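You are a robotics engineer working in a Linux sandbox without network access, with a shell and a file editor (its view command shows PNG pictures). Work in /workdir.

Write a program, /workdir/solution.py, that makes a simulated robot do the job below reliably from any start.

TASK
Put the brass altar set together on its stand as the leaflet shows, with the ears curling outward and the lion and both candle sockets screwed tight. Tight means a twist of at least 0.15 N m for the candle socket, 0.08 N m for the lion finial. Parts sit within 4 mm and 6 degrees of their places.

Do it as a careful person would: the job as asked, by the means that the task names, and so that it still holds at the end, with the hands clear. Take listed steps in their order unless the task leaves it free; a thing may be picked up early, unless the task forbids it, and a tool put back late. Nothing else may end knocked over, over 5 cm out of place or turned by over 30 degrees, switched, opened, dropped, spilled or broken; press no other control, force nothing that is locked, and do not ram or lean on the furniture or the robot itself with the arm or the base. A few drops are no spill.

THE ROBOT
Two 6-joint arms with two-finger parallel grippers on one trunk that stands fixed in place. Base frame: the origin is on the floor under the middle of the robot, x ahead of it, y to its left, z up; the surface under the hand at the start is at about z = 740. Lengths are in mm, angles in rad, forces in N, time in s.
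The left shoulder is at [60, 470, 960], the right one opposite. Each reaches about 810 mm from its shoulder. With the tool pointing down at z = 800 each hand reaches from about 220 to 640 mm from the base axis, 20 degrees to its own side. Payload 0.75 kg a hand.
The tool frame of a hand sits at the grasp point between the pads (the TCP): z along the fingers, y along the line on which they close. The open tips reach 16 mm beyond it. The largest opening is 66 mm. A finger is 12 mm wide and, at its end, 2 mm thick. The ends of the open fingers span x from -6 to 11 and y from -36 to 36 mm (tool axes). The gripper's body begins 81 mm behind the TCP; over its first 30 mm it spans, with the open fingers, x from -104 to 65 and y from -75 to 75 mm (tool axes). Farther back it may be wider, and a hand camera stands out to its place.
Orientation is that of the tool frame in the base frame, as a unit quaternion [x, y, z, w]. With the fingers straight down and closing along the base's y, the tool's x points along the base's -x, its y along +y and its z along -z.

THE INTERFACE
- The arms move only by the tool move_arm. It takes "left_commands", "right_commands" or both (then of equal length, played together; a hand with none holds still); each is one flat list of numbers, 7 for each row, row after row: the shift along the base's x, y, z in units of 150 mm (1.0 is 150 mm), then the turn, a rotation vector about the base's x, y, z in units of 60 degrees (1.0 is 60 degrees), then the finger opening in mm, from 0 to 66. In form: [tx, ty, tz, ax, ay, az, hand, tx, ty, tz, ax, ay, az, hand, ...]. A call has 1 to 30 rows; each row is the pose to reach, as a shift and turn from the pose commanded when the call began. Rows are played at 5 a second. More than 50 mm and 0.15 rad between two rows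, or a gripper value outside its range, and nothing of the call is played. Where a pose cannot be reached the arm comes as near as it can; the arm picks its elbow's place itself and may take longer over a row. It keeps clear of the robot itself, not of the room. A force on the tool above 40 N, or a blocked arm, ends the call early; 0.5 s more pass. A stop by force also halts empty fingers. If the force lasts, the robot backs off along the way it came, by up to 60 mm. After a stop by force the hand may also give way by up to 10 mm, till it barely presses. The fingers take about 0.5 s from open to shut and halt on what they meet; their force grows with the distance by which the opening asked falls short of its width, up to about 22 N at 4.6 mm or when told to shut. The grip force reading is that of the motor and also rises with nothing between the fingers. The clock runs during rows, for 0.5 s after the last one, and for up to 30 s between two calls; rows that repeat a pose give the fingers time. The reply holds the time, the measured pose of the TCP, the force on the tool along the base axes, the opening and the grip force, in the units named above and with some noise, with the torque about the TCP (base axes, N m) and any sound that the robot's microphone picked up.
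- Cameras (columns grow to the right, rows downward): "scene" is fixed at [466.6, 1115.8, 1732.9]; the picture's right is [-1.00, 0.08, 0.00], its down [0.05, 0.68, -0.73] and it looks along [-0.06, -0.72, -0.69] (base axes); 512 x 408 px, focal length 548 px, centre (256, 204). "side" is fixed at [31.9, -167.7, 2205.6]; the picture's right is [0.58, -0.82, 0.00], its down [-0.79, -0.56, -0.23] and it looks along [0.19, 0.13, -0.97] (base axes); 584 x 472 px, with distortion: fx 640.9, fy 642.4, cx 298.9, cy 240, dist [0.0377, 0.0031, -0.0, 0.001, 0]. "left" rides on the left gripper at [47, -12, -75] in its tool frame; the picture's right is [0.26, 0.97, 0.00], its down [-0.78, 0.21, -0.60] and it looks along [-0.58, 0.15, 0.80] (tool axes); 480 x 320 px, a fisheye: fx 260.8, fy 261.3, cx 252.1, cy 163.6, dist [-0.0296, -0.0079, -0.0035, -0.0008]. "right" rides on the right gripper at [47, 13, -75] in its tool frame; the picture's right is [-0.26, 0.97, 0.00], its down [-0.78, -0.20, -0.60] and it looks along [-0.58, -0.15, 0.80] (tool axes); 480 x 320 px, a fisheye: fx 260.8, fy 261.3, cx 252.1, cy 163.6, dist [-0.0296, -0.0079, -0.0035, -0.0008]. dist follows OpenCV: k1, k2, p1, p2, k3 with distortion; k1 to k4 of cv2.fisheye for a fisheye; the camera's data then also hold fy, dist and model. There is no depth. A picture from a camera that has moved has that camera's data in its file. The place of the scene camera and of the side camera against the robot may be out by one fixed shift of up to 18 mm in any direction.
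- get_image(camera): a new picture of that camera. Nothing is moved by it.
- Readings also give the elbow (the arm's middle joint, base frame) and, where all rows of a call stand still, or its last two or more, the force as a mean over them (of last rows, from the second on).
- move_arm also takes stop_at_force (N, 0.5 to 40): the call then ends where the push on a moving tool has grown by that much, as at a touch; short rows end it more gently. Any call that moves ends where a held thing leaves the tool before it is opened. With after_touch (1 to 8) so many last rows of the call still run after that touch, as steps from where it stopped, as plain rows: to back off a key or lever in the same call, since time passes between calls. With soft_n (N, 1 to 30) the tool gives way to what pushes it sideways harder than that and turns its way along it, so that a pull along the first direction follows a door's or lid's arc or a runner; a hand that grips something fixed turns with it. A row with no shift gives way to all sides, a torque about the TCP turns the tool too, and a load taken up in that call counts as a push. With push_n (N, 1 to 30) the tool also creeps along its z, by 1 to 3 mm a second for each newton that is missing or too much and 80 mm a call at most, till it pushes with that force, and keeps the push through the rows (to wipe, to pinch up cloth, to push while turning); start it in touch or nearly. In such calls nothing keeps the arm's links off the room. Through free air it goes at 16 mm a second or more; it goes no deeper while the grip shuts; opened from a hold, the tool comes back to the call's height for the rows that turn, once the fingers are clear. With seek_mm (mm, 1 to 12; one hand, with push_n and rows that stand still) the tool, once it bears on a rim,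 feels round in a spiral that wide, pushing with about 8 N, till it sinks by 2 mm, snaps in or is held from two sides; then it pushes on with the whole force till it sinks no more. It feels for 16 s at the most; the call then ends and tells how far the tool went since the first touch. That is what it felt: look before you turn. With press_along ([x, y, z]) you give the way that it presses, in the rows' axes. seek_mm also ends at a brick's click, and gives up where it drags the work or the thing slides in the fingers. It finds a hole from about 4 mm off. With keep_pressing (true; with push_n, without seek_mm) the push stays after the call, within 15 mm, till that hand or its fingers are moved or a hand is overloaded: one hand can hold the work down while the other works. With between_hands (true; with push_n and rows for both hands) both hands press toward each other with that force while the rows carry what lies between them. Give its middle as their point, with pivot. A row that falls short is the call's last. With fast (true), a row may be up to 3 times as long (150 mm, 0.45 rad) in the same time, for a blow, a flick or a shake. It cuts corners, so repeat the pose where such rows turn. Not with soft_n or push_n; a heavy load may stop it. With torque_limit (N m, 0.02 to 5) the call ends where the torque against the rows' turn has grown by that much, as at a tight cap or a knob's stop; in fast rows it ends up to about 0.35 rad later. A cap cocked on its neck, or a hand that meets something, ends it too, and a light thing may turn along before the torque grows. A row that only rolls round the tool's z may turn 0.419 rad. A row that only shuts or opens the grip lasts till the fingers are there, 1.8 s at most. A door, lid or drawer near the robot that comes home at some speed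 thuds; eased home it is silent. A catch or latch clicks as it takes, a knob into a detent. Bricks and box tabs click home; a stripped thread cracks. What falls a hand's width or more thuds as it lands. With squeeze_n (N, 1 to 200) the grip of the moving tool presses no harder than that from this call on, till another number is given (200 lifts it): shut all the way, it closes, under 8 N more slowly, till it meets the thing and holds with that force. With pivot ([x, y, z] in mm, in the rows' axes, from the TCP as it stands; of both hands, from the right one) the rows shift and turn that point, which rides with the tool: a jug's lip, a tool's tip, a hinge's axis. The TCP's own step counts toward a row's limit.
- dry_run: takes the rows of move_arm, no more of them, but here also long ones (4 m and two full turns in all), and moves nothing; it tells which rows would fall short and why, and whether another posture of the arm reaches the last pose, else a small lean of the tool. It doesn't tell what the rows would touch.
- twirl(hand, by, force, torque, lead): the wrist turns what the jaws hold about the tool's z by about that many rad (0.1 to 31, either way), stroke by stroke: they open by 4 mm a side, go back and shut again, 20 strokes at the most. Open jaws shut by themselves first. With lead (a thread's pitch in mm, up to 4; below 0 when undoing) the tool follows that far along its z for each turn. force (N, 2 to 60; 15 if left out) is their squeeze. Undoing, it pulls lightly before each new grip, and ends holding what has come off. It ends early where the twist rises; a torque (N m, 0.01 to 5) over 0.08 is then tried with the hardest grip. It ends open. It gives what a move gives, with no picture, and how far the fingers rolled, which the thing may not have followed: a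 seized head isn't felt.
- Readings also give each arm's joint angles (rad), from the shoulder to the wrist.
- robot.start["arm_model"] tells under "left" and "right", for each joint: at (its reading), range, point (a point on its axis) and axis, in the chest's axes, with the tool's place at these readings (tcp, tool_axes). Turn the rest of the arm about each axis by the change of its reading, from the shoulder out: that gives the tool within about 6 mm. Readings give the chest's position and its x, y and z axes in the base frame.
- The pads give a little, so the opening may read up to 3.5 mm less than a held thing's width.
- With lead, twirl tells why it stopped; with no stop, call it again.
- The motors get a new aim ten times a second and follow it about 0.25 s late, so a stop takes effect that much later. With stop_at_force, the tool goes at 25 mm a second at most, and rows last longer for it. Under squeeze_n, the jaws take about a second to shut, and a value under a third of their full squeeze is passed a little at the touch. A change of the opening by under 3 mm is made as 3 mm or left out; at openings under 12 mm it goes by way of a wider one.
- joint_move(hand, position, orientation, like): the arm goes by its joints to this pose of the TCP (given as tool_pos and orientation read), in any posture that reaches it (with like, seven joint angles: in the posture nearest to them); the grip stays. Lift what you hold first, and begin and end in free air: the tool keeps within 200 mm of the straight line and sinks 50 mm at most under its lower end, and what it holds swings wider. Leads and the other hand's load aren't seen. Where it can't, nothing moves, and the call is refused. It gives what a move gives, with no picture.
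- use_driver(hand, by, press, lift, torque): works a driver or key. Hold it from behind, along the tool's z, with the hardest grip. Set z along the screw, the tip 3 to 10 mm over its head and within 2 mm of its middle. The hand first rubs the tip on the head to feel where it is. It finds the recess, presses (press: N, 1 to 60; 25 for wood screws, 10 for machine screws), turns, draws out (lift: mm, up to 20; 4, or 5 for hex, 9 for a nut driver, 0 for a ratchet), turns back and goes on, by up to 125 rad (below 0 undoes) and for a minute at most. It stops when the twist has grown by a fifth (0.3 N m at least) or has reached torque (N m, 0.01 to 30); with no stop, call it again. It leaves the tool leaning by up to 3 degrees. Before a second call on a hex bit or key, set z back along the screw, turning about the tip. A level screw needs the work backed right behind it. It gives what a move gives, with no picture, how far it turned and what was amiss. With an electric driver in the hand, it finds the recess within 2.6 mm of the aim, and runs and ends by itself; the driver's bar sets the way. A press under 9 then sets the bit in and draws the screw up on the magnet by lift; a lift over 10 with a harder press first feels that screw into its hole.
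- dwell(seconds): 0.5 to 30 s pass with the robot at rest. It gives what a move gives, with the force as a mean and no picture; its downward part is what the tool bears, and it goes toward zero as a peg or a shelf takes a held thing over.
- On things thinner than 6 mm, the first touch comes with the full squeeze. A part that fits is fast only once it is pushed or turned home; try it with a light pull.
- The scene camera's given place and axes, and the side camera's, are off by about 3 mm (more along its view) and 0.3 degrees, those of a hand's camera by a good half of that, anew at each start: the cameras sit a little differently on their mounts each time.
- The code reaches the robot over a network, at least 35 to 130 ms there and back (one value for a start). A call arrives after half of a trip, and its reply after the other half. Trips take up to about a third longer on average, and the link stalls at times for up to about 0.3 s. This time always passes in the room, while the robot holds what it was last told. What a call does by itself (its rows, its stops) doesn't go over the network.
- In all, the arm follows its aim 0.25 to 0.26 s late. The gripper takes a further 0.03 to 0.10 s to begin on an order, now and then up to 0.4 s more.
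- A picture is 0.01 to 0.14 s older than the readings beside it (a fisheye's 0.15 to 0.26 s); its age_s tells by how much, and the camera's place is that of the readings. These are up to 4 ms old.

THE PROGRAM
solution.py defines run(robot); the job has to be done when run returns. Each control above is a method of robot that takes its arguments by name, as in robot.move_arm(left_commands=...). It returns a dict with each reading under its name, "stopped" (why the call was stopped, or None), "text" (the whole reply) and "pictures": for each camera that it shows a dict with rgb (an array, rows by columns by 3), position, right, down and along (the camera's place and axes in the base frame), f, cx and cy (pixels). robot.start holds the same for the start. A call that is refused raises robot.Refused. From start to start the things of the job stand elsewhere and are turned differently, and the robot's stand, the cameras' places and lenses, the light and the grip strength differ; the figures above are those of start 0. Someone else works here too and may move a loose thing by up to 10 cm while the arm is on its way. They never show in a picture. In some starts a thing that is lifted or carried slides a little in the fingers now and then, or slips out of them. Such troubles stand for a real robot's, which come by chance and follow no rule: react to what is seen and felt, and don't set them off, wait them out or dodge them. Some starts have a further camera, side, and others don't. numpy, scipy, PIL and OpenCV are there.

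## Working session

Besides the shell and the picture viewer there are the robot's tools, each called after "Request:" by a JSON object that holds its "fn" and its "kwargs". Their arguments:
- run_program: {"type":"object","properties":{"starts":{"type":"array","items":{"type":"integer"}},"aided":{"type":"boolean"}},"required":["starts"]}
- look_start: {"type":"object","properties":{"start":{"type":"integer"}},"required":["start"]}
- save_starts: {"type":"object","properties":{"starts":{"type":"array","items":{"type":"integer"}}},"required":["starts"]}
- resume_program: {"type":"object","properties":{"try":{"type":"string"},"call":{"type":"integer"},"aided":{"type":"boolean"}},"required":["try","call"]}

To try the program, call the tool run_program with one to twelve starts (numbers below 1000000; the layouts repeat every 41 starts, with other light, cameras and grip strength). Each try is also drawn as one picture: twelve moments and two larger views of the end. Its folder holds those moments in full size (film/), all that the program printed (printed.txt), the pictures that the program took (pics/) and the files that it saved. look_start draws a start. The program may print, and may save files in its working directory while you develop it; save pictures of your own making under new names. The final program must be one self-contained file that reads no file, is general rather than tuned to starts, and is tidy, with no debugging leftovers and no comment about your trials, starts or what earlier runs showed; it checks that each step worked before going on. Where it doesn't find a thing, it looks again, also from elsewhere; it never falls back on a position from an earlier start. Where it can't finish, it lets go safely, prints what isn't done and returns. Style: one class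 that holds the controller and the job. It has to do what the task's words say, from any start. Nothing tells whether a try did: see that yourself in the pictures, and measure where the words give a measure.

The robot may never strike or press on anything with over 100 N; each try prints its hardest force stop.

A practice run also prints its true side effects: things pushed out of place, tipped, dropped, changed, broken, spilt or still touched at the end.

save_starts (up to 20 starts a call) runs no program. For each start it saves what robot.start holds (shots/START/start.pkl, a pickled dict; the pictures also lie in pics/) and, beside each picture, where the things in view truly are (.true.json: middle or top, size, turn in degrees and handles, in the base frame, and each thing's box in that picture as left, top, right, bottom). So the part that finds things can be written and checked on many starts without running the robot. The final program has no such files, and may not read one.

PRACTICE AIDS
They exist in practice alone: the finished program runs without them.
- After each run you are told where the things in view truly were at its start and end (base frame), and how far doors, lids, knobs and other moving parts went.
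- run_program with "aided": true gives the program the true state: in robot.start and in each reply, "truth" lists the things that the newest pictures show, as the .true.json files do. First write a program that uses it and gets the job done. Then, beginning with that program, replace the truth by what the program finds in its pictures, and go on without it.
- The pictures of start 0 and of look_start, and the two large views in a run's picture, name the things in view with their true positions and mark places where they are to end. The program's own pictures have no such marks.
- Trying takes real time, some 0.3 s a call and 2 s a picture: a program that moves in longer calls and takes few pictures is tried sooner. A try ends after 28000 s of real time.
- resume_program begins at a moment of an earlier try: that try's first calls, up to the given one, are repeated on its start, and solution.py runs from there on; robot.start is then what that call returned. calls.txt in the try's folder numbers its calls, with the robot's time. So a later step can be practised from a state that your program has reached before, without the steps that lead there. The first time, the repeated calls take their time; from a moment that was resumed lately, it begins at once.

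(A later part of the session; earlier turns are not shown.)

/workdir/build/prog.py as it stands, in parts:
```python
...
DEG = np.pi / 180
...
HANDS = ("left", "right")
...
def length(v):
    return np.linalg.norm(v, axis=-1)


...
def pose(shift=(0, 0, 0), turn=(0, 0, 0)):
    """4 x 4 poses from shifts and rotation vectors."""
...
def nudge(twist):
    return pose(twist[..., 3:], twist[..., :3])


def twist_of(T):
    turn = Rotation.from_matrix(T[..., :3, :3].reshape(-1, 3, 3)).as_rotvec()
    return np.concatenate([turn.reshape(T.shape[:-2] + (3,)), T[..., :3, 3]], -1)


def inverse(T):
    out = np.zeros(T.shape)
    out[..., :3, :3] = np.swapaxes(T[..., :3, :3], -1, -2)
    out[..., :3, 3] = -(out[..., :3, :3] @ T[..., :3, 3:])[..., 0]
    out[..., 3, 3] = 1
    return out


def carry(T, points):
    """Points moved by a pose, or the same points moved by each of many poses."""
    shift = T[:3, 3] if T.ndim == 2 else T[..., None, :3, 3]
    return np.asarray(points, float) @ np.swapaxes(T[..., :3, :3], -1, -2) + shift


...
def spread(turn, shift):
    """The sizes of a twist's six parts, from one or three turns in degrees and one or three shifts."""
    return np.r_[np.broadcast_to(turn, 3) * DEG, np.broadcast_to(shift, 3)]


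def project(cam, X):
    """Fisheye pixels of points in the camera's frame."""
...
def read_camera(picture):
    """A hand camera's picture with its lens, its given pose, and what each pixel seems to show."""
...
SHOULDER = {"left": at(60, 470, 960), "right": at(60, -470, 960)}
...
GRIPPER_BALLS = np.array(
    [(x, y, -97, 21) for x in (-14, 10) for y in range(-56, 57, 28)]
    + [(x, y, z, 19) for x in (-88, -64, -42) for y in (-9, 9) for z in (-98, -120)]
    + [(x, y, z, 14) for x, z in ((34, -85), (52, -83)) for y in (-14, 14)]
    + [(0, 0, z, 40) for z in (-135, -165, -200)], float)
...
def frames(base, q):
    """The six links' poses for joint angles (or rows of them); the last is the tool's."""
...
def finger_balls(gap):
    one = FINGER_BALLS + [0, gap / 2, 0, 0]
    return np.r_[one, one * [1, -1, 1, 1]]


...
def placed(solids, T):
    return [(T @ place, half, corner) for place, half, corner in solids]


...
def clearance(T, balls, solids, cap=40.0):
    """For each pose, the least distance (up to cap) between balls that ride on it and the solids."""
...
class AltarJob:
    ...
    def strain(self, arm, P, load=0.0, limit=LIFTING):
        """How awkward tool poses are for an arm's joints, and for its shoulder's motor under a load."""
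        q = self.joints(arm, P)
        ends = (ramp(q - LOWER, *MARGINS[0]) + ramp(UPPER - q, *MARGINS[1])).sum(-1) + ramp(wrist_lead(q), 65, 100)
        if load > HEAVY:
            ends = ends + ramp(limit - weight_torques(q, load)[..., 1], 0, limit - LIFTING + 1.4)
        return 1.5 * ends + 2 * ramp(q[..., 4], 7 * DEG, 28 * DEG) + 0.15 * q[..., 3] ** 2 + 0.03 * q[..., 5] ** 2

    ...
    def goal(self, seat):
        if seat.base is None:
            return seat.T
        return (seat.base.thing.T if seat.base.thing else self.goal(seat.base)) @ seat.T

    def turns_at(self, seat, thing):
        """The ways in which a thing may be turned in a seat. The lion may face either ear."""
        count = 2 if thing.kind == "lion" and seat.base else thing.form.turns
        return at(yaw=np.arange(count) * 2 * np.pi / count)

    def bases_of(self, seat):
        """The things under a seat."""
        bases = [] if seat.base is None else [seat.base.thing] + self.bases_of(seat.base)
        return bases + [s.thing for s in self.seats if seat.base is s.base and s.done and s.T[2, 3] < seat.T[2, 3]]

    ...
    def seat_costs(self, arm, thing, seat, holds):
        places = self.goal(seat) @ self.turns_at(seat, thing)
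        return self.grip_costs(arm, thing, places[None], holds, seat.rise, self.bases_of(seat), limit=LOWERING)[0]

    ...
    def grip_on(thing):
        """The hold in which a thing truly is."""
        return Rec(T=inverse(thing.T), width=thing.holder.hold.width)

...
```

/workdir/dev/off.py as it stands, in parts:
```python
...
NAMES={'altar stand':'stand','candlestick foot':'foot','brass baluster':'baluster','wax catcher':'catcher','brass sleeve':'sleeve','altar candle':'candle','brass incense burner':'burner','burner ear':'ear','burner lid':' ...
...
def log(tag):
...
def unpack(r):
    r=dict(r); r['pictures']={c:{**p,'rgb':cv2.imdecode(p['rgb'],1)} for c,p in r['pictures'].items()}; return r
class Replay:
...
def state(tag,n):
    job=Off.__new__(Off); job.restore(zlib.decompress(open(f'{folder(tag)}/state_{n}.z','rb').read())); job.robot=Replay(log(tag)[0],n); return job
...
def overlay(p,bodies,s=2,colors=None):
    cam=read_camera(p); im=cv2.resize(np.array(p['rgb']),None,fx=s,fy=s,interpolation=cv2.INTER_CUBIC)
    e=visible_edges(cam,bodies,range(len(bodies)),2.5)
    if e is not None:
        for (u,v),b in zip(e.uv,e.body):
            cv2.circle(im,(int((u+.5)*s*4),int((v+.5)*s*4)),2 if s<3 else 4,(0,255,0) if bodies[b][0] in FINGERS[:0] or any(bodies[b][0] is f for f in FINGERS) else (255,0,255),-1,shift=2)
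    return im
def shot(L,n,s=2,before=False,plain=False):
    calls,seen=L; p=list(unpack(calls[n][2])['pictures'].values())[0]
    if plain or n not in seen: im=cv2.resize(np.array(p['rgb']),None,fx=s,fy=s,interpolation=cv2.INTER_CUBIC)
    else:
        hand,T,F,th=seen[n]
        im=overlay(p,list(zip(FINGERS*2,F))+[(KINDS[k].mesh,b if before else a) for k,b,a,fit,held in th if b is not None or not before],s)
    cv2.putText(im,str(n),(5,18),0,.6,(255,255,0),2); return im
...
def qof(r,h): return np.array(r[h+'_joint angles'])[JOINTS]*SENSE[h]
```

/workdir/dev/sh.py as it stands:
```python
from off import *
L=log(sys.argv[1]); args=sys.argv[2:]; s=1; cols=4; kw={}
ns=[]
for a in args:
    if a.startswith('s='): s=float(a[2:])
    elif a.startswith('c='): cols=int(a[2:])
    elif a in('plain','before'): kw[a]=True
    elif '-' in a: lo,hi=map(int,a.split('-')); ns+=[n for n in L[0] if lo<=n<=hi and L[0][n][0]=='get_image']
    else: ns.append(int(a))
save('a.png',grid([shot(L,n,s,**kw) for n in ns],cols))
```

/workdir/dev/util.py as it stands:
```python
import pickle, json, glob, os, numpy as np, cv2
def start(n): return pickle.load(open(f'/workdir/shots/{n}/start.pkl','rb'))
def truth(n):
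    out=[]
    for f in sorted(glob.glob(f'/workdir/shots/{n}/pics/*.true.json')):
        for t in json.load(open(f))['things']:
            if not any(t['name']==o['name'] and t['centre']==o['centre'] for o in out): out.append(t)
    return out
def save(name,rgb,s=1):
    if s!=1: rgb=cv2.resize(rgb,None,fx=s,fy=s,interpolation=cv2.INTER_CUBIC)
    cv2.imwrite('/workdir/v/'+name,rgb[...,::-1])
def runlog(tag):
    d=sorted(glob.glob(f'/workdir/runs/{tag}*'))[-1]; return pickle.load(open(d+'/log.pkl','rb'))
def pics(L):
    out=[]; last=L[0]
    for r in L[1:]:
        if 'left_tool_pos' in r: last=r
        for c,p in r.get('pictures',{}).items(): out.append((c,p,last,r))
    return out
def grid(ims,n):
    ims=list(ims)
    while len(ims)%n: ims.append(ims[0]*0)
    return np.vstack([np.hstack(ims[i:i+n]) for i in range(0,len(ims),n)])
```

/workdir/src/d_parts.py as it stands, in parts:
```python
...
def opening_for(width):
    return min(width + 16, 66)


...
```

```bash
cd /workdir/dev; export OMP_NUM_THREADS=1; grep -n "def ramp" -A4 ../src/*.py; grep -n "def grips" -A12 ../src/d_parts.py; grep -n "def finger_balls" -A8 ../src/*.py; cat > t10.py <<'E'
from off import *
for n in (186,206,228,248,325):
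    job=state('035_start73',n); arm=job.arms[0]; th=arm.held; seat=[s for s in job.seats if s.kind=='lion'][0]
    g=job.grip_on(th); print(n,job.seat_costs(arm,th,seat,[g,arm.hold]).round(2).tolist())
    for hold in (g,arm.hold):
        P=job.goal(seat)@job.turns_at(seat,th)@hold.T; below=[e for b in job.bases_of(seat) for e in placed(b.form.solids,b.T)]
        print('   strain',job.strain(arm,P),'fing',clearance(P,finger_balls(opening_for(hold.width)),below),'body',clearance(P,GRIPPER_BALLS,below))
E
python t10.py; python sh.py 035_start67 222 224 226 228 230 237 245 286 288 292 295 297 s=1 c=4
```

```text
../src/a_geom.py:108:def ramp(value, least, easy):
../src/a_geom.py-109-    """A cost that grows from 0 where a value is easy to 4 at its least, and is endless below that."""
../src/a_geom.py-110-    square = np.maximum((easy - value) / (easy - least), 0) ** 2
../src/a_geom.py-111-    return np.where(square > 1, np.inf, square + 3 * (square * square) ** 2)
../src/a_geom.py-112-
11:def grips(point, width, pitches, yaws=(0,), bite=6.0, cost=0.0):
12-    """Tool poses in a part's frame that pinch it level at a point, which lies bite beyond the TCP."""
13-    return [Rec(T=at(*point, yaw * DEG) @ pose(turn=(0, -pitch * DEG, 0)) @ DOWN @ at(-2.5, 0, -bite),
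14-                point=np.array(point, float), width=width, least=max(width - 6, 0.4 * width),
15-                cost=cost + 0.5 * (pitch * DEG) ** 2)
16-            for pitch in pitches for yaw in yaws]
17-
18-
19-def opening_for(width):
20-    return min(width + 16, 66)
21-
22-
23-def lying(shape, dip=0.0, roll=0.0):
../src/c_arm.py:103:def finger_balls(gap):
../src/c_arm.py-104-    one = FINGER_BALLS + [0, gap / 2, 0, 0]
../src/c_arm.py-105-    return np.r_[one, one * [1, -1, 1, 1]]
../src/c_arm.py-106-
../src/c_arm.py-107-
../src/c_arm.py-108-def solid(a, b, z0, z1, corner=0.0, x=0.0, y=0.0):
../src/c_arm.py-109-    """An upright box with rounded corners: its pose, half sizes and corner radius."""
../src/c_arm.py-110-    return at(x, y, (z0 + z1) / 2), np.array([a, b, (z1 - z0) / 2]), corner
../src/c_arm.py-111-
186 [[inf, inf], [0.76, inf]]
   strain [0.25  inf] fing [-0.32 -0.32] body [40. 40.]
   strain [0.24  inf] fing [1.09 1.09] body [40. 40.]
206 [[inf, inf], [0.76, inf]]
   strain [0.25  inf] fing [-1.07 -1.07] body [40. 40.]
   strain [0.24  inf] fing [1.09 1.09] body [40. 40.]
228 [[inf, inf], [0.76, inf]]
   strain [0.25  inf] fing [-2.49 -2.49] body [40. 40.]
   strain [0.24  inf] fing [1.09 1.09] body [40. 40.]
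248 [[inf, inf], [0.66, inf]]
   strain [0.33  inf] fing [-0.15 -0.15] body [40. 40.]
   strain [0.32  inf] fing [1.48 1.48] body [40. 40.]
325 [[inf, inf], [0.66, inf]]
   strain [0.34  inf] fing [-0.65 -0.65] body [40. 40.]
   strain [0.33  inf] fing [1.48 1.48] body [40. 40.]
```

View /workdir/v/a.png

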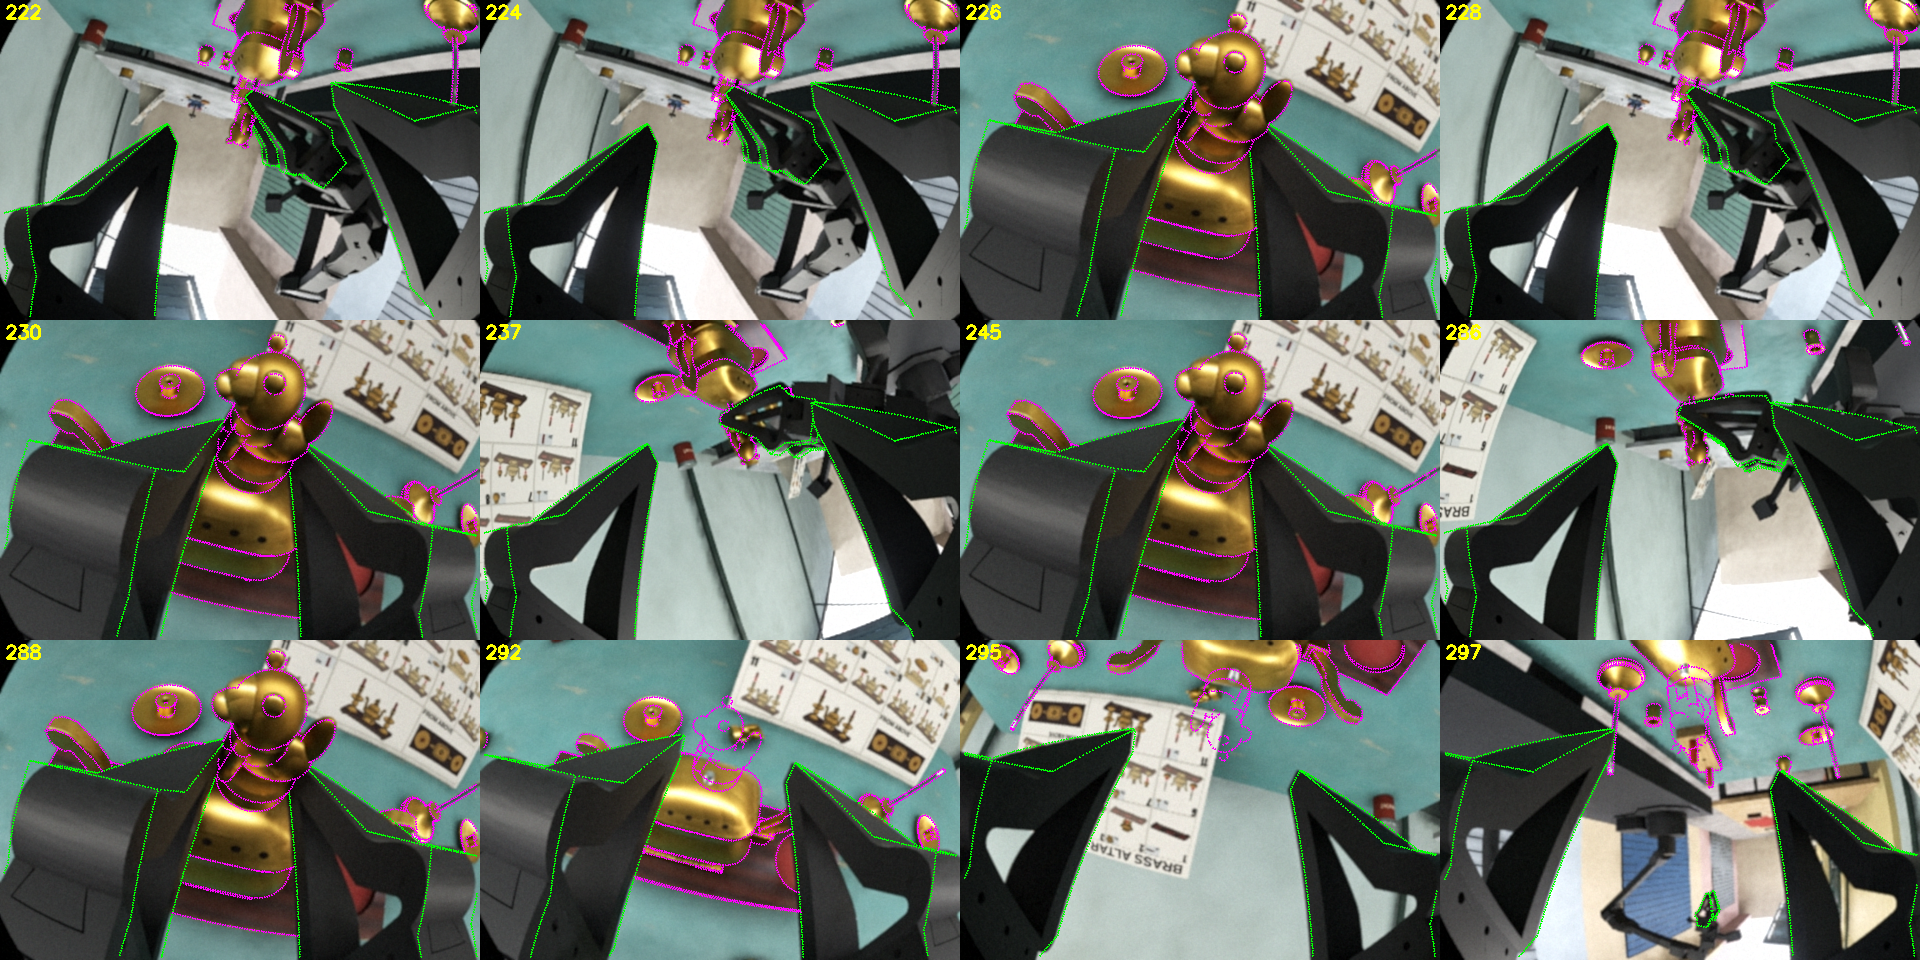

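```bash
cd /workdir/dev; export OMP_NUM_THREADS=1; cat > zoom.py <<'E'
"""python zoom.py TAG kind half scale cols n1 n2 ...: crops round a thing's foot, plain over overlay."""
from off import *
L=log(sys.argv[1]); kind=sys.argv[2]; h,s,cols=map(int,sys.argv[3:6]); ims=[]
for n in map(int,sys.argv[6:]):
    hand,T,F,th=L[1][n]; p=list(unpack(L[0][n][2])['pictures'].values())[0]; cam=read_camera(p)
    c=[e for e in th if e[0]==kind]; e=max(c,key=lambda e:e[4]); u,v=project(cam,carry(e[2],(0,0,8))[None])[0]
    u,v=int(np.clip(u,h,480-h)),int(np.clip(v,h,320-h)); two=[]
    for plain in (True,False):
        im=shot(L,n,s,plain=plain)[(v-h)*s:(v+h)*s,(u-h)*s:(u+h)*s].copy(); cv2.putText(im,str(n),(5,18),0,.6,(255,255,0),2); two.append(im)
    ims.append(np.vstack(two))
save('a.png',grid(ims,cols))
E
python zoom.py 035_start67 lion 36 6 4 222 224 228 251
```

```text
(no output)
```

View /workdir/v/a.png

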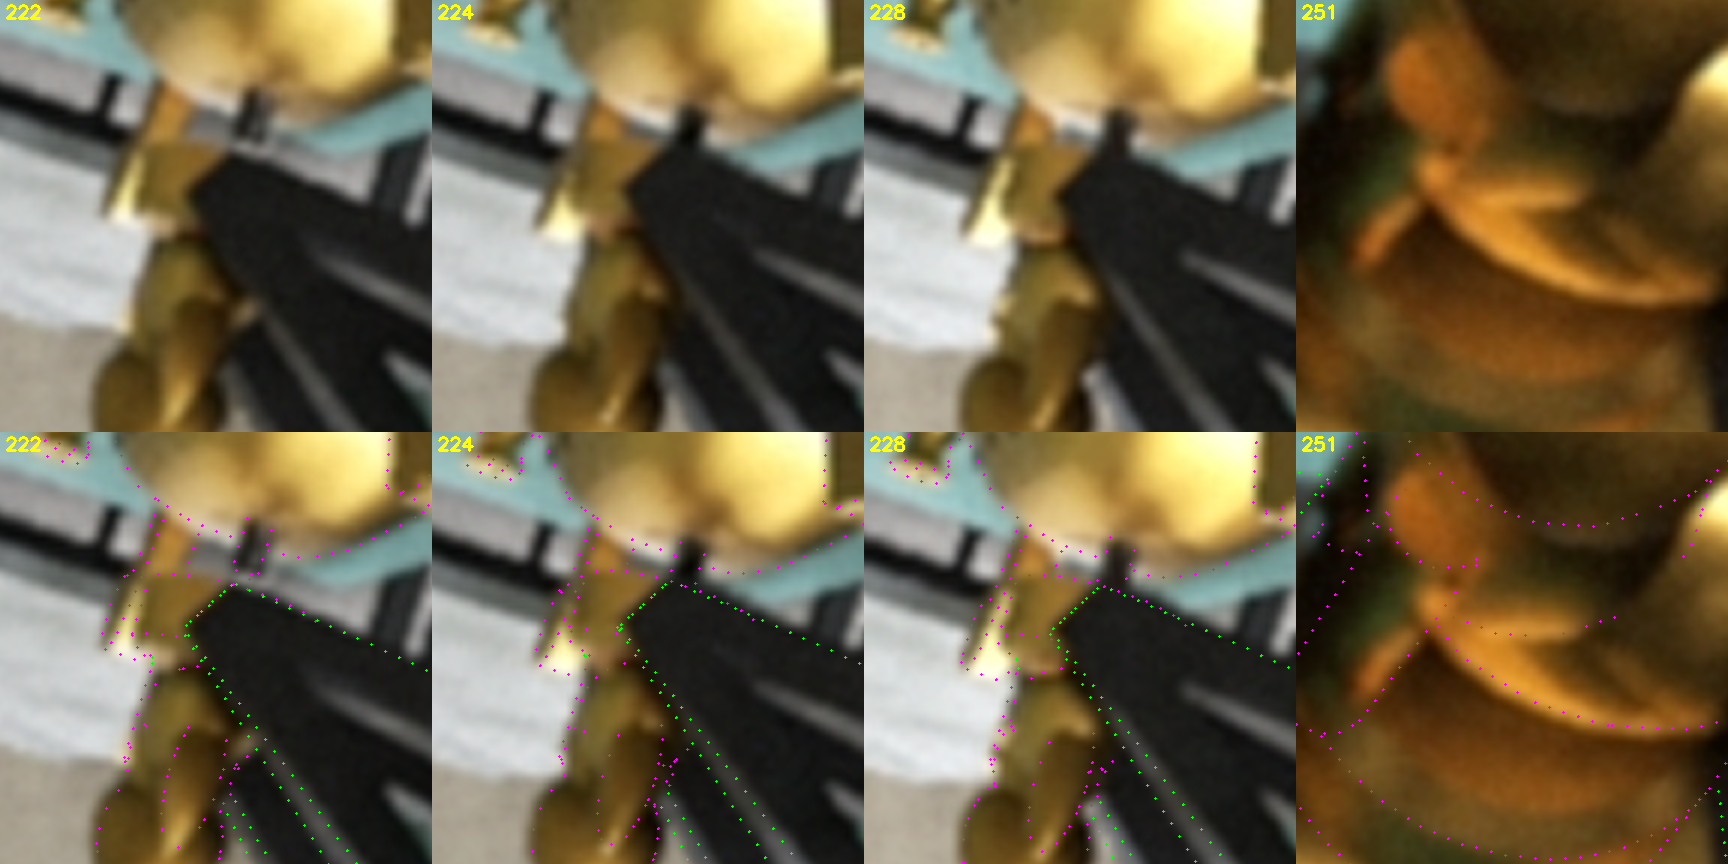

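```bash
cd /workdir/dev; export OMP_NUM_THREADS=1; cat > t11.py <<'E'
from off import *
tag,n0,n1=sys.argv[1],int(sys.argv[2]),int(sys.argv[3]); hand=sys.argv[4]; kind,base=sys.argv[5:7]
calls,seen=log(tag)
for n in range(n0,n1):
    name,k,r=calls[n]
    if name=='move_arm' and hand+'_commands' in k:
        rows=np.array(k[hand+'_commands']).reshape(-1,7)
        print(n,'cmd',(rows[-1,:3]*150).round(1),len(rows),'pos',r[hand+'_tool_pos'],'q',(qof(r,hand)/DEG).round(2),'F',np.round(r.get(hand+'_mean force',r[hand+'_ft_force']),0))
    elif n in seen:
        h,T,F,th=seen[n]; a=max([e for e in th if e[0]==kind],key=lambda e:e[4]); b=min([e for e in th if e[0]==base],key=lambda e:length(e[2][:3,3]-a[2][:3,3]))
        tr=[t['centre'] for t in r.get('truth',[]) if NAMES[t['name']]==base]
        print('   ',n,h,'before',(T[:3,:3]@(a[1]-b[1])[:3,3]).round(2),'after',(T[:3,:3]@(a[2]-b[2])[:3,3]).round(2),'base',(T@b[2])[:3,3].round(1),tr)
E
python t11.py 035_start67 216 247 left lion lid | cut -c1-190
```

```text
216 cmd [ -77.1 -164.5  -18.5] 30 pos [410.3, 168.0, 931.5] q [-61.99  19.48 110.29  74.08  60.68  61.88] F [-2.  4.  1.]
217 cmd [0. 0. 0.] 1 pos [410.3, 167.8, 931.5] q [-61.99  19.48 110.29  74.08  60.68  61.88] F [-2.  4.  0.]
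    218 left before [ 0.52  0.14 61.76] after [-0.19  0.16 61.78] base [417.3 150.8 860.5] [[409.0, 152.0, 881.0]]
219 cmd [  2.1   5.1 -15.7] 5 pos [411.1, 165.9, 920.1] q [-61.99  20.91 110.98  75.97  59.47  58.79] F [-0. -1.  1.]
    220 left before [-0.18  1.23 48.29] after [-0.7   1.24 48.09] base [417.5 150.5 860.3] [[409.0, 152.0, 881.0]]
    222 right before [-0.71  1.23 48.09] after [-0.54  1.35 47.46] base [417.5 150.5 860.4] [[409.0, 152.0, 881.0]]
223 cmd [-2.5 -3.9 -3.3] 8 pos [412.2, 165.7, 916.5] q [-61.99  21.6  111.33  77.29  59.7   57.41] F [ 0. -0.  1.]
    224 right before [ 0.16  0.42 45.27] after [ 0.37  0.53 44.87] base [417.5 150.5 860.4] [[409.0, 152.0, 881.0]]
225 cmd [-0.2 -0.2  0.3] 8 pos [411.9, 165.5, 916.9] q [-61.99  21.49 111.33  77.18  59.59  57.7 ] F [ 0. -0.  1.]
    226 left before [ 0.21 -1.71 45.76] after [ 0.08 -1.69 45.93] base [417.6 150.4 860.5] [[409.0, 152.0, 881.0]]
227 cmd [ 2.3  2.2 -0.1] 8 pos [411.9, 165.2, 916.5] q [-61.99  21.49 111.38  77.52  59.42  57.41] F [ 0. -1.  1.]
    228 right before [-0.01 -0.14 45.23] after [-0.04 -0.09 44.85] base [417.6 150.4 860.5] [[409.0, 152.0, 881.0]]
229 cmd [-0.9 -1.3 -7.2] 7 pos [412.8, 164.7, 914.1] q [-62.11  22.12 111.5   78.5   59.59  56.09] F [-2.  2.  6.]
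    230 left before [ 1.59 -2.25 42.73] after [ 0.71 -2.27 43.09] base [417.9 150.2 860.5] [[409.0, 152.0, 881.0]]
231 cmd [ 3.8 -1.1 25.3] 6 pos [411.8, 164.4, 922.1] q [-62.11  20.91 111.21  77.18  59.59  58.33] F [-0. -0. -5.]
    232 left before [ 0.95 -2.61 51.36] after [ 0.22 -2.64 51.5 ] base [417.9 150.1 860.5] [[409.0, 152.0, 881.0]]
233 cmd [-1.4  3.2 -8. ] 4 pos [412.2, 165.2, 922.9] q [-62.11  20.8  111.1   77.18  59.82  57.98] F [ 0. -1. -1.]
234 cmd [ 0.  -0.3 -6.4] 4 pos [412.2, 164.5, 920.5] q [-61.99  21.08 111.21  77.29  59.59  57.98] F [-0. -1.  1.]
    235 left before [ 0.51  0.17 48.68] after [ 0.02  0.16 48.84] base [417.8 150.1 860.4] [[409.0, 152.0, 881.0]]
    237 right before [-0.01  0.16 48.84] after [ 0.66  0.04 48.1 ] base [417.8 150.2 860.5] [[409.0, 152.0, 881.0]]
238 cmd [-3.8 -3.1 -3.2] 8 pos [412.0, 164.4, 916.2] q [-62.4   22.   111.73  79.18  60.22  55.69] F [0. 1. 1.]
    239 right before [ 0.13 -0.49 44.67] after [ 0.55 -0.48 44.26] base [417.7 150.2 860.4] [[409.0, 152.0, 881.0]]
240 cmd [-0.3  0.   0.3] 9 pos [411.4, 165.0, 918.2] q [-62.4   21.6  112.13  79.53  59.99  55.18] F [ 1. -0.  1.]
    241 left before [ 0.3  -1.87 46.48] after [-0.27 -1.99 46.63] base [417.8 150.1 860.5] [[409.0, 152.0, 881.0]]
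242 cmd [ 3.5  3.3 -0.2] 9 pos [411.8, 164.8, 917.9] q [-62.22  21.49 111.78  78.9   59.59  56.09] F [-0. -1.  1.]
    243 right before [-0.03 -0.53 46.19] after [ 0.27 -0.57 46.13] base [417.7 150.1 860.4] [[409.0, 152.0, 881.0]]
244 cmd [-0.   0.  -7.5] 7 pos [412.9, 164.2, 913.9] q [-62.22  22.17 112.01  79.93  59.59  54.89] F [-2.  1.  5.]
    245 left before [ 1.91 -2.54 42.52] after [ 0.63 -2.64 43.39] base [418.1 149.9 860.4] [[409.0, 152.0, 881.0]]
246 cmd [ 2.1 -3.3 25.1] 6 pos [412.0, 164.6, 922.3] q [-62.11  20.68 111.61  77.98  59.3   57.52] F [-0. -1. -5.]
```

```bash
cd /workdir/dev; export OMP_NUM_THREADS=1; cat > t12.py <<'E'
from off import *
tag,n0,n1=sys.argv[1],int(sys.argv[2]),int(sys.argv[3]); hand=sys.argv[4]
calls,seen=log(tag); r0=unpack(calls[0][2])
def T_of(r): 
    T=pose(np.array(r[hand+'_tool_pos'])); T[:3,:3]=Rotation.from_quat(r[hand+'_orientation']).as_matrix(); return T
mount=inverse(frames(SHOULDER[hand],qof(r0,hand))[-1])@read_camera(r0['pictures'][hand]).given
for n in range(n0,n1):
    name,k,r=calls[n]
    if name=='move_arm':
        F=frames(SHOULDER[hand],qof(r,hand))[-1]; T=T_of(r)
        print(n,'move',[x[:4] for x in k if 'comm' in x],'pos',T[:3,3],'fk-pos',(F-T)[:3,3],'rot',twist_of(F@inverse(T))[:3]/DEG)
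    else:
        r=unpack(r)
        if hand in r['pictures']:
            C=read_camera(r['pictures'][hand]).given@inverse(mount); print('   ',n,'own cam - pos',(C-T)[:3,3],'rot',twist_of(C@inverse(T))[:3]/DEG,[x for x in r if hand in x][:3])
E
python t12.py 035_start67 216 247 left | cut -c1-190
```

```text
216 move ['left'] pos [410.3 168.  931.5] fk-pos [ 0.09 -0.24  0.27] rot [ 0.05 -0.01 -0.04]
217 move ['left'] pos [410.3 167.8 931.5] fk-pos [ 0.09 -0.04  0.27] rot [ 0.05 -0.01 -0.04]
    218 own cam - pos [ 0.92 -2.28  0.36] rot [ 0.02 -0.17 -0.1 ] []
219 move ['left'] pos [411.1 165.9 920.1] fk-pos [-0.11 -0.44 -0.22] rot [-0.02  0.07  0.04]
    220 own cam - pos [ 0.98 -2.33  0.06] rot [ 0.01 -0.12 -0.04] []
221 move ['righ'] pos [411.  166.5 919. ] fk-pos [ 0.18  0.64 -0.82] rot [ 0.14 -0.02 -0.03]
223 move ['left'] pos [412.2 165.7 916.5] fk-pos [-0.18  0.62 -0.2 ] rot [ 0.08 -0.02  0.05]
225 move ['left'] pos [411.9 165.5 916.9] fk-pos [-0.05  0.57 -0.18] rot [0.07 0.05 0.01]
    226 own cam - pos [ 0.68 -2.07  0.21] rot [ 0.02 -0.13 -0.17] []
227 move ['left'] pos [411.9 165.2 916.5] fk-pos [0.26 0.12 0.39] rot [-0.01 -0.12  0.1 ]
229 move ['left'] pos [412.8 164.7 914.1] fk-pos [-0.24 -0.06 -0.13] rot [ 0.09 -0.03 -0.05]
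    230 own cam - pos [ 0.87 -2.02  0.1 ] rot [ 0.01 -0.17 -0.11] []
231 move ['left'] pos [411.8 164.4 922.1] fk-pos [-0.09  0.07 -0.5 ] rot [ 0.17  0.   -0.04]
    232 own cam - pos [ 1.24 -2.48  0.17] rot [-0.01 -0.16 -0.1 ] []
233 move ['left'] pos [412.2 165.2 922.9] fk-pos [-0.1  -0.63  0.51] rot [-0.06  0.    0.  ]
234 move ['left'] pos [412.2 164.5 920.5] fk-pos [0.24 0.62 0.05] rot [ 0.07 -0.05  0.16]
    235 own cam - pos [ 0.78 -1.95  0.19] rot [ 0.01 -0.19  0.02] []
236 move ['righ'] pos [412.1 165.1 919.6] fk-pos [0.3  0.09 0.08] rot [ 0.04 -0.11 -0.06]
238 move ['left'] pos [412.  164.4 916.2] fk-pos [-0.23  0.26  0.2 ] rot [-0.01 -0.01 -0.09]
240 move ['left'] pos [411.4 165.  918.2] fk-pos [-0.05  0.04 -0.32] rot [ 0.07  0.1  -0.04]
    241 own cam - pos [ 0.99 -2.27  0.31] rot [ 0.05 -0.07 -0.09] []
242 move ['left'] pos [411.8 164.8 917.9] fk-pos [ 0.26 -0.57  0.37] rot [ 0.01 -0.19  0.04]
244 move ['left'] pos [412.9 164.2 913.9] fk-pos [-0.15 -0.04  0.28] rot [ 0.07 -0.05 -0.11]
    245 own cam - pos [ 0.88 -2.21  0.39] rot [-0.02 -0.2  -0.13] []
246 move ['left'] pos [412.  164.6 922.3] fk-pos [-0.1  -0.44  0.38] rot [-0.03 -0.08 -0.11]
```

```bash
cd /workdir/dev; export OMP_NUM_THREADS=1; cat > t13.py <<'E'
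from off import *
def given(p):
    T=np.eye(4); T[:3,:3]=np.array([p['right'],p['down'],p['along']]).T; T[:3,3]=p['position']; return T
for tag in sys.argv[1:]:
    calls,seen=log(tag); r0=calls[0][2]; line=tag
    for hand in HANDS:
        g0=read_camera(unpack(r0)['pictures'][hand]).given
        mount=inverse(frames(SHOULDER[hand],qof(r0,hand))[-1])@g0; out=[]; last=r0
        for n in sorted(calls)[1:]:
            name,k,r=calls[n]
            if name!='get_image': last=r
            elif hand in r['pictures']:
                out.append(twist_of(inverse(frames(SHOULDER[hand],qof(last,hand))[-1])@given(r['pictures'][hand])@inverse(mount))/spread(1,1))
        out=np.array(out); line+=f'  {hand[0]} {np.median(out,0).round(2)} sd {(1.5*np.median(abs(out-np.median(out,0)),0))[[0,3,4,5]].round(2)}'
    print(line)
E
python t13.py 035_start63 035_start64 035_start65 035_start66 035_start67 035_start68 035_start69 035_start70 035_start72 035_start73 035_start74 035_start76 2>&1 | cut -c1-200; grep -n "def read_camera" -A16 ../src/b_see.py
```

```text
035_start63  l [0.04 0.02 0.02 0.59 0.29 0.48] sd [0.05 0.65 0.49 0.44]  r [ 0.03 -0.04  0.07 -0.27 -1.14  0.61] sd [0.05 0.58 0.55 0.39]
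035_start64  l [ 0.06 -0.08  0.06  0.39 -0.04 -0.66] sd [0.05 0.52 0.43 0.4 ]  r [ 0.04  0.02 -0.03 -0.47  0.09  0.33] sd [0.05 0.51 0.57 0.35]
035_start65  l [ 0.08  0.08  0.04 -0.39 -0.28 -0.05] sd [0.07 0.58 0.51 0.35]  r [ 0.11  0.11 -0.07  0.54  0.66 -0.04] sd [0.06 0.48 0.62 0.49]
035_start66  l [ 0.    0.02 -0.04 -0.4   0.43  0.17] sd [0.05 0.59 0.47 0.45]  r [ 0.1  -0.   -0.03  0.44 -0.24  0.  ] sd [0.07 0.42 0.58 0.47]
035_start67  l [-0.07  0.11  0.03  0.21  0.95  0.56] sd [0.05 0.91 0.87 0.48]  r [0.07 0.11 0.02 0.51 0.07 0.13] sd [0.07 0.9  1.09 0.53]
035_start68  l [-0.07  0.1   0.05 -0.43  0.37  0.94] sd [0.06 0.55 0.46 0.41]  r [ 0.13  0.01 -0.02  0.68  0.33  0.03] sd [0.07 0.7  0.84 0.39]
035_start69  l [ 0.04 -0.05  0.07  0.02 -0.18 -0.39] sd [0.06 0.51 0.53 0.42]  r [-0.01 -0.07  0.08  0.6   0.21 -0.49] sd [0.07 0.62 0.55 0.48]
035_start70  l [-0.01 -0.01 -0.03 -0.68 -0.09 -0.15] sd [0.04 0.56 0.78 0.4 ]  r [ 0.02 -0.03  0.05  0.03  0.56 -0.32] sd [0.05 0.54 0.55 0.46]
035_start72  l [-0.03 -0.04  0.01  0.38 -0.45  0.07] sd [0.06 0.49 0.5  0.41]  r [ 0.04 -0.01  0.01 -0.34 -0.04  0.02] sd [0.05 0.5  0.63 0.36]
035_start73  l [-0.01 -0.06 -0.01 -1.3   0.05 -0.29] sd [0.05 0.51 1.08 0.47]  r [ 0.09  0.04  0.1  -0.12 -0.03  0.23] sd [0.08 0.79 0.82 0.58]
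035_start74  l [ 0.   -0.03 -0.1   0.3   1.   -0.06] sd [0.05 0.5  0.62 0.46]  r [-0.11 -0.17 -0.05 -0.18 -0.56 -0.27] sd [0.06 0.51 0.69 0.36]
035_start76  l [ 0.03 -0.07  0.05  0.24  0.1  -0.28] sd [0.06 0.51 0.45 0.36]  r [ 0.11  0.04  0.   -0.31 -0.38  0.4 ] sd [0.04 0.51 0.55 0.37]
29:def read_camera(picture):
30-    """A hand camera's picture with its lens, its given pose, and what each pixel seems to show."""
31-    u, _, vt = np.linalg.svd(np.array([picture["right"], picture["down"], picture["along"]], float).T)
32-    given = pose(picture["position"])
33-    given[:3, :3] = u @ vt
34-    colour = cv2.GaussianBlur(np.asarray(picture["rgb"], np.float32), (0, 0), 0.6)
35-    black = cv2.morphologyEx((colour.max(2) < 5).astype(np.uint8), cv2.MORPH_OPEN, np.ones((5, 5)))
36-    return Rec(given=given, f=np.array([picture["f"], picture["fy"]], float), dist=picture["dist"], colour=colour,
37-               c=np.array([picture["cx"], picture["cy"]], float) - 0.5, stuff=stuff_maps(colour),
38-               valid=255 * cv2.erode(1 - black, np.ones((7, 7)), borderValue=0))
39-
40-
41-def sample(image, uv):
42-    """Bilinear values of an image at an array of pixels."""
43-    flat = uv.reshape(-1, 2).astype(np.float32)
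44-    count = len(flat)
45-    flat = np.resize(flat, (count // 1024 + 1, 1024, 2))
```

```bash
cd /workdir/dev; export OMP_NUM_THREADS=1; cat > t14.py <<'E'
from off import *
from scipy.optimize import least_squares
def given(p):
    T=np.eye(4); u,_,vt=np.linalg.svd(np.array([p['right'],p['down'],p['along']]).T); T[:3,:3]=u@vt; T[:3,3]=p['position']; return T
def T_of(r,hand): 
    T=pose(np.array(r[hand+'_tool_pos'])); T[:3,:3]=Rotation.from_quat(r[hand+'_orientation']).as_matrix(); return T
for tag in sys.argv[1:]:
    calls,seen=log(tag); r0=calls[0][2]
    for hand in HANDS:
        G,T,F=[],[],[]; last=r0
        for n in sorted(calls):
            name,k,r=calls[n]
            if name!='get_image': last=r
            if hand in r['pictures'] and (name=='get_image' or n==0): G.append(given(r['pictures'][hand])); T.append(T_of(last,hand)); F.append(frames(SHOULDER[hand],qof(last,hand))[-1])
        G,T,F=map(np.array,(G,T,F)); M=inverse(T[0])@G[0]
        def res(x,T): return (twist_of(inverse(T)@nudge(np.r_[x[6:12]*spread(1,1)])@G@inverse(M@nudge(x[:6]*spread(1,1))))/spread(0.1,0.3)).ravel()
        out=''
        for name,X in (('pos',T),('fk',F)):
            a=least_squares(lambda x:res(np.r_[x,np.zeros(6)],X),np.zeros(6),loss='soft_l1'); b=least_squares(lambda x:res(x,X),np.zeros(12),loss='soft_l1')
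            sd=lambda f:(1.5*np.median(abs(f.reshape(-1,6)),0)*[.1,.1,.1,.3,.3,.3])[[0,3,4,5]].round(2)
            out+=f' {name}: {sd(a.fun)} -> {sd(b.fun)} base {b.x[6:].round(2)}'
        print(tag,hand[0],out)
    print('   chest',r0.get('chest position'),r0.get('chest axes'))
E
python t14.py 035_start63 035_start67 035_start73 035_start68 2>&1 | cut -c1-260
```

```text
035_start63 l  pos: [0.05 0.56 0.37 0.24] -> [0.05 0.17 0.15 0.16] base [-0.02 -0.04  0.01 -0.24 -0.69 -0.32] fk: [0.05 0.66 0.49 0.44] -> [0.04 0.3  0.32 0.36] base [-0.02 -0.05  0.01  0.05 -0.77 -0.44]
035_start63 r  pos: [0.06 0.38 0.54 0.24] -> [0.05 0.15 0.15 0.19] base [-0.01 -0.04  0.01  0.6  -1.12  0.44] fk: [0.05 0.57 0.56 0.39] -> [0.04 0.39 0.39 0.38] base [-0.02 -0.04  0.    0.63 -1.2   0.22]
   chest [-0.1, 0.1, 960.0] [[1.0, 0.0, 0.0], [0.0, 1.0, 0.0], [0.0, 0.0, 1.0]]
035_start67 l  pos: [0.06 0.93 0.89 0.42] -> [0.05 0.14 0.18 0.14] base [ 0.02  0.02  0.   -0.45  1.42 -0.05] fk: [0.05 0.91 0.89 0.48] -> [0.05 0.23 0.28 0.32] base [ 0.02  0.02  0.01 -0.34  1.29 -0.12]
035_start67 r  pos: [0.06 0.8  1.07 0.33] -> [0.05 0.16 0.16 0.16] base [ 0.01  0.03  0.01 -1.59  0.63  1.13] fk: [0.07 0.89 1.09 0.52] -> [0.05 0.34 0.31 0.34] base [ 0.01  0.04 -0.   -1.66  0.72  1.04]
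   chest [-0.1, 0.0, 959.8] [[1.0, -0.0002, 0.0], [0.0002, 1.0, 0.0], [0.0, 0.0, 1.0]]
035_start73 l  pos: [0.06 0.43 1.07 0.31] -> [0.05 0.17 0.15 0.18] base [-0.03 -0.01 -0.01  0.97 -0.47 -0.06] fk: [0.05 0.5  1.08 0.47] -> [0.05 0.36 0.3  0.33] base [-0.04 -0.01 -0.    0.93 -0.68 -0.05]
035_start73 r  pos: [0.08 1.04 0.54 0.39] -> [0.06 0.23 0.11 0.26] base [-0.01 -0.03 -0.    1.02  0.39  0.56] fk: [0.08 0.78 0.73 0.47] -> [0.06 0.24 0.24 0.46] base [-0.03 -0.02 -0.04  1.09  0.3   0.53]
   chest [0.1, -0.1, 960.0] [[1.0, -0.0002, 0.0], [0.0002, 1.0, 0.0], [0.0, 0.0, 1.0]]
035_start68 l  pos: [0.07 0.53 0.33 0.3 ] -> [0.05 0.17 0.13 0.18] base [-0.05  0.01 -0.02  0.06 -0.07  0.11] fk: [0.06 0.55 0.47 0.42] -> [0.05 0.3  0.36 0.37] base [-0.06  0.   -0.02  0.14 -0.12  0.06]
035_start68 r  pos: [0.07 0.76 0.63 0.27] -> [0.05 0.16 0.17 0.18] base [-0.06  0.01 -0.01 -0.71 -0.45  0.55] fk: [0.07 0.7  0.83 0.38] -> [0.04 0.34 0.34 0.38] base [-0.06  0.01 -0.01 -0.69 -0.56  0.53]
   chest [0.0, -0.1, 960.0] [[1.0, -0.0002, 0.0], [0.0002, 1.0, 0.0], [0.0, 0.0, 1.0]]
```

```bash
cd /workdir/dev; export OMP_NUM_THREADS=1; cat > t15.py <<'E'
from off import *
def given(p):
    T=np.eye(4); u,_,vt=np.linalg.svd(np.array([p['right'],p['down'],p['along']]).T); T[:3,:3]=u@vt; T[:3,3]=p['position']; return T
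def T_of(r,hand): 
    T=pose(np.array(r[hand+'_tool_pos'])); T[:3,:3]=Rotation.from_quat(r[hand+'_orientation']).as_matrix(); return T
E=[]
for tag in sys.argv[1:]:
    calls,seen=log(tag); r0=calls[0][2]; line=tag
    for hand in HANDS:
        G,T,N=[],[],[]; last=r0
        for n in sorted(calls):
            name,k,r=calls[n]
            if name!='get_image': last=r
            if hand in r['pictures'] and (name=='get_image' or n==0): G.append(given(r['pictures'][hand])); T.append(T_of(last,hand)); N.append(n)
        G,T=map(np.array,(G,T)); R=G[:,:3,:3]
        A=np.concatenate([R,np.broadcast_to(np.eye(3),R.shape)],2); b=(G-T)[:,:3,3]; w=np.ones(len(b))
        for _ in range(4):
            x=np.linalg.lstsq((A*w[:,None,None]).reshape(-1,6),(b*w[:,None]).ravel(),rcond=None)[0]; e=length(b-A@x); w=1/np.maximum(e,0.3)**.5
        E+=list(e); line+=f' | {hand[0]} m {x[:3].round(1)} s {x[3:].round(1)} start {e[0]:.2f} big {[(n,round(v,1)) for n,v in zip(N,e.tolist()) if v>1][:4]}'
    print(line)
print(np.percentile(E,[50,90,99,99.9,100]).round(2),len(E))
E
python t15.py 035_start63 035_start64 035_start65 035_start66 035_start67 035_start68 035_start69 035_start73 035_start74 033_start91 2>&1 | cut -c1-260
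```

```text
035_start63 | l m [  0.    5.9 -89.6] s [0.8 0.3 0.1] start 0.22 big [] | r m [ -0.    5.8 -89.6] s [ 0.1  1.  -0.8] start 0.37 big []
035_start64 | l m [  0.    5.9 -89.6] s [0.2 0.7 0.1] start 0.21 big [] | r m [  0.1   5.9 -89.7] s [-0.5  0.5 -0.5] start 0.18 big []
035_start65 | l m [ -0.    5.9 -89.7] s [-0.6  0.1  0. ] start 0.46 big [] | r m [  0.1   5.9 -89.7] s [-0.3 -0.5 -0.5] start 0.20 big [(579, 1.4)]
035_start66 | l m [ -0.1   5.9 -89.6] s [-0.3 -0.7  0.1] start 0.23 big [(107, 1.9)] | r m [ -0.    5.9 -89.6] s [ 0.6 -0.6 -0.6] start 0.45 big []
035_start67 | l m [ -0.    5.9 -89.7] s [ 0.1 -1.1  0.1] start 0.23 big [] | r m [ -0.    5.9 -89.7] s [ 1.  -0.4 -0.9] start 0.19 big []
035_start68 | l m [ -0.    5.9 -89.6] s [-0.2 -0.7  0.1] start 0.44 big [] | r m [  0.    5.9 -89.6] s [ 0.6 -0.4 -0.6] start 0.21 big []
035_start69 | l m [  0.1   5.9 -89.7] s [-0.5 -0.5  0. ] start 0.31 big [] | r m [  0.    5.9 -89.7] s [ 0.2 -0.5 -0.6] start 0.10 big []
035_start73 | l m [  0.1   5.9 -89.6] s [-0.9  0.2  0.1] start 0.23 big [] | r m [  0.1   6.  -89.7] s [-0.6 -0.6 -0.8] start 0.19 big []
035_start74 | l m [  0.    5.9 -89.7] s [0.9 0.2 0.1] start 0.20 big [] | r m [  0.    5.8 -89.6] s [ 0.2  0.8 -0.7] start 0.23 big []
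033_start91 | l m [ -0.1   5.8 -89.6] s [1.  0.1 0.1] start 0.08 big [] | r m [ -0.1   5.9 -89.7] s [ 0.4  0.9 -0.8] start 0.26 big []
[0.24 0.39 0.52 0.78 1.9 ] 2817
```

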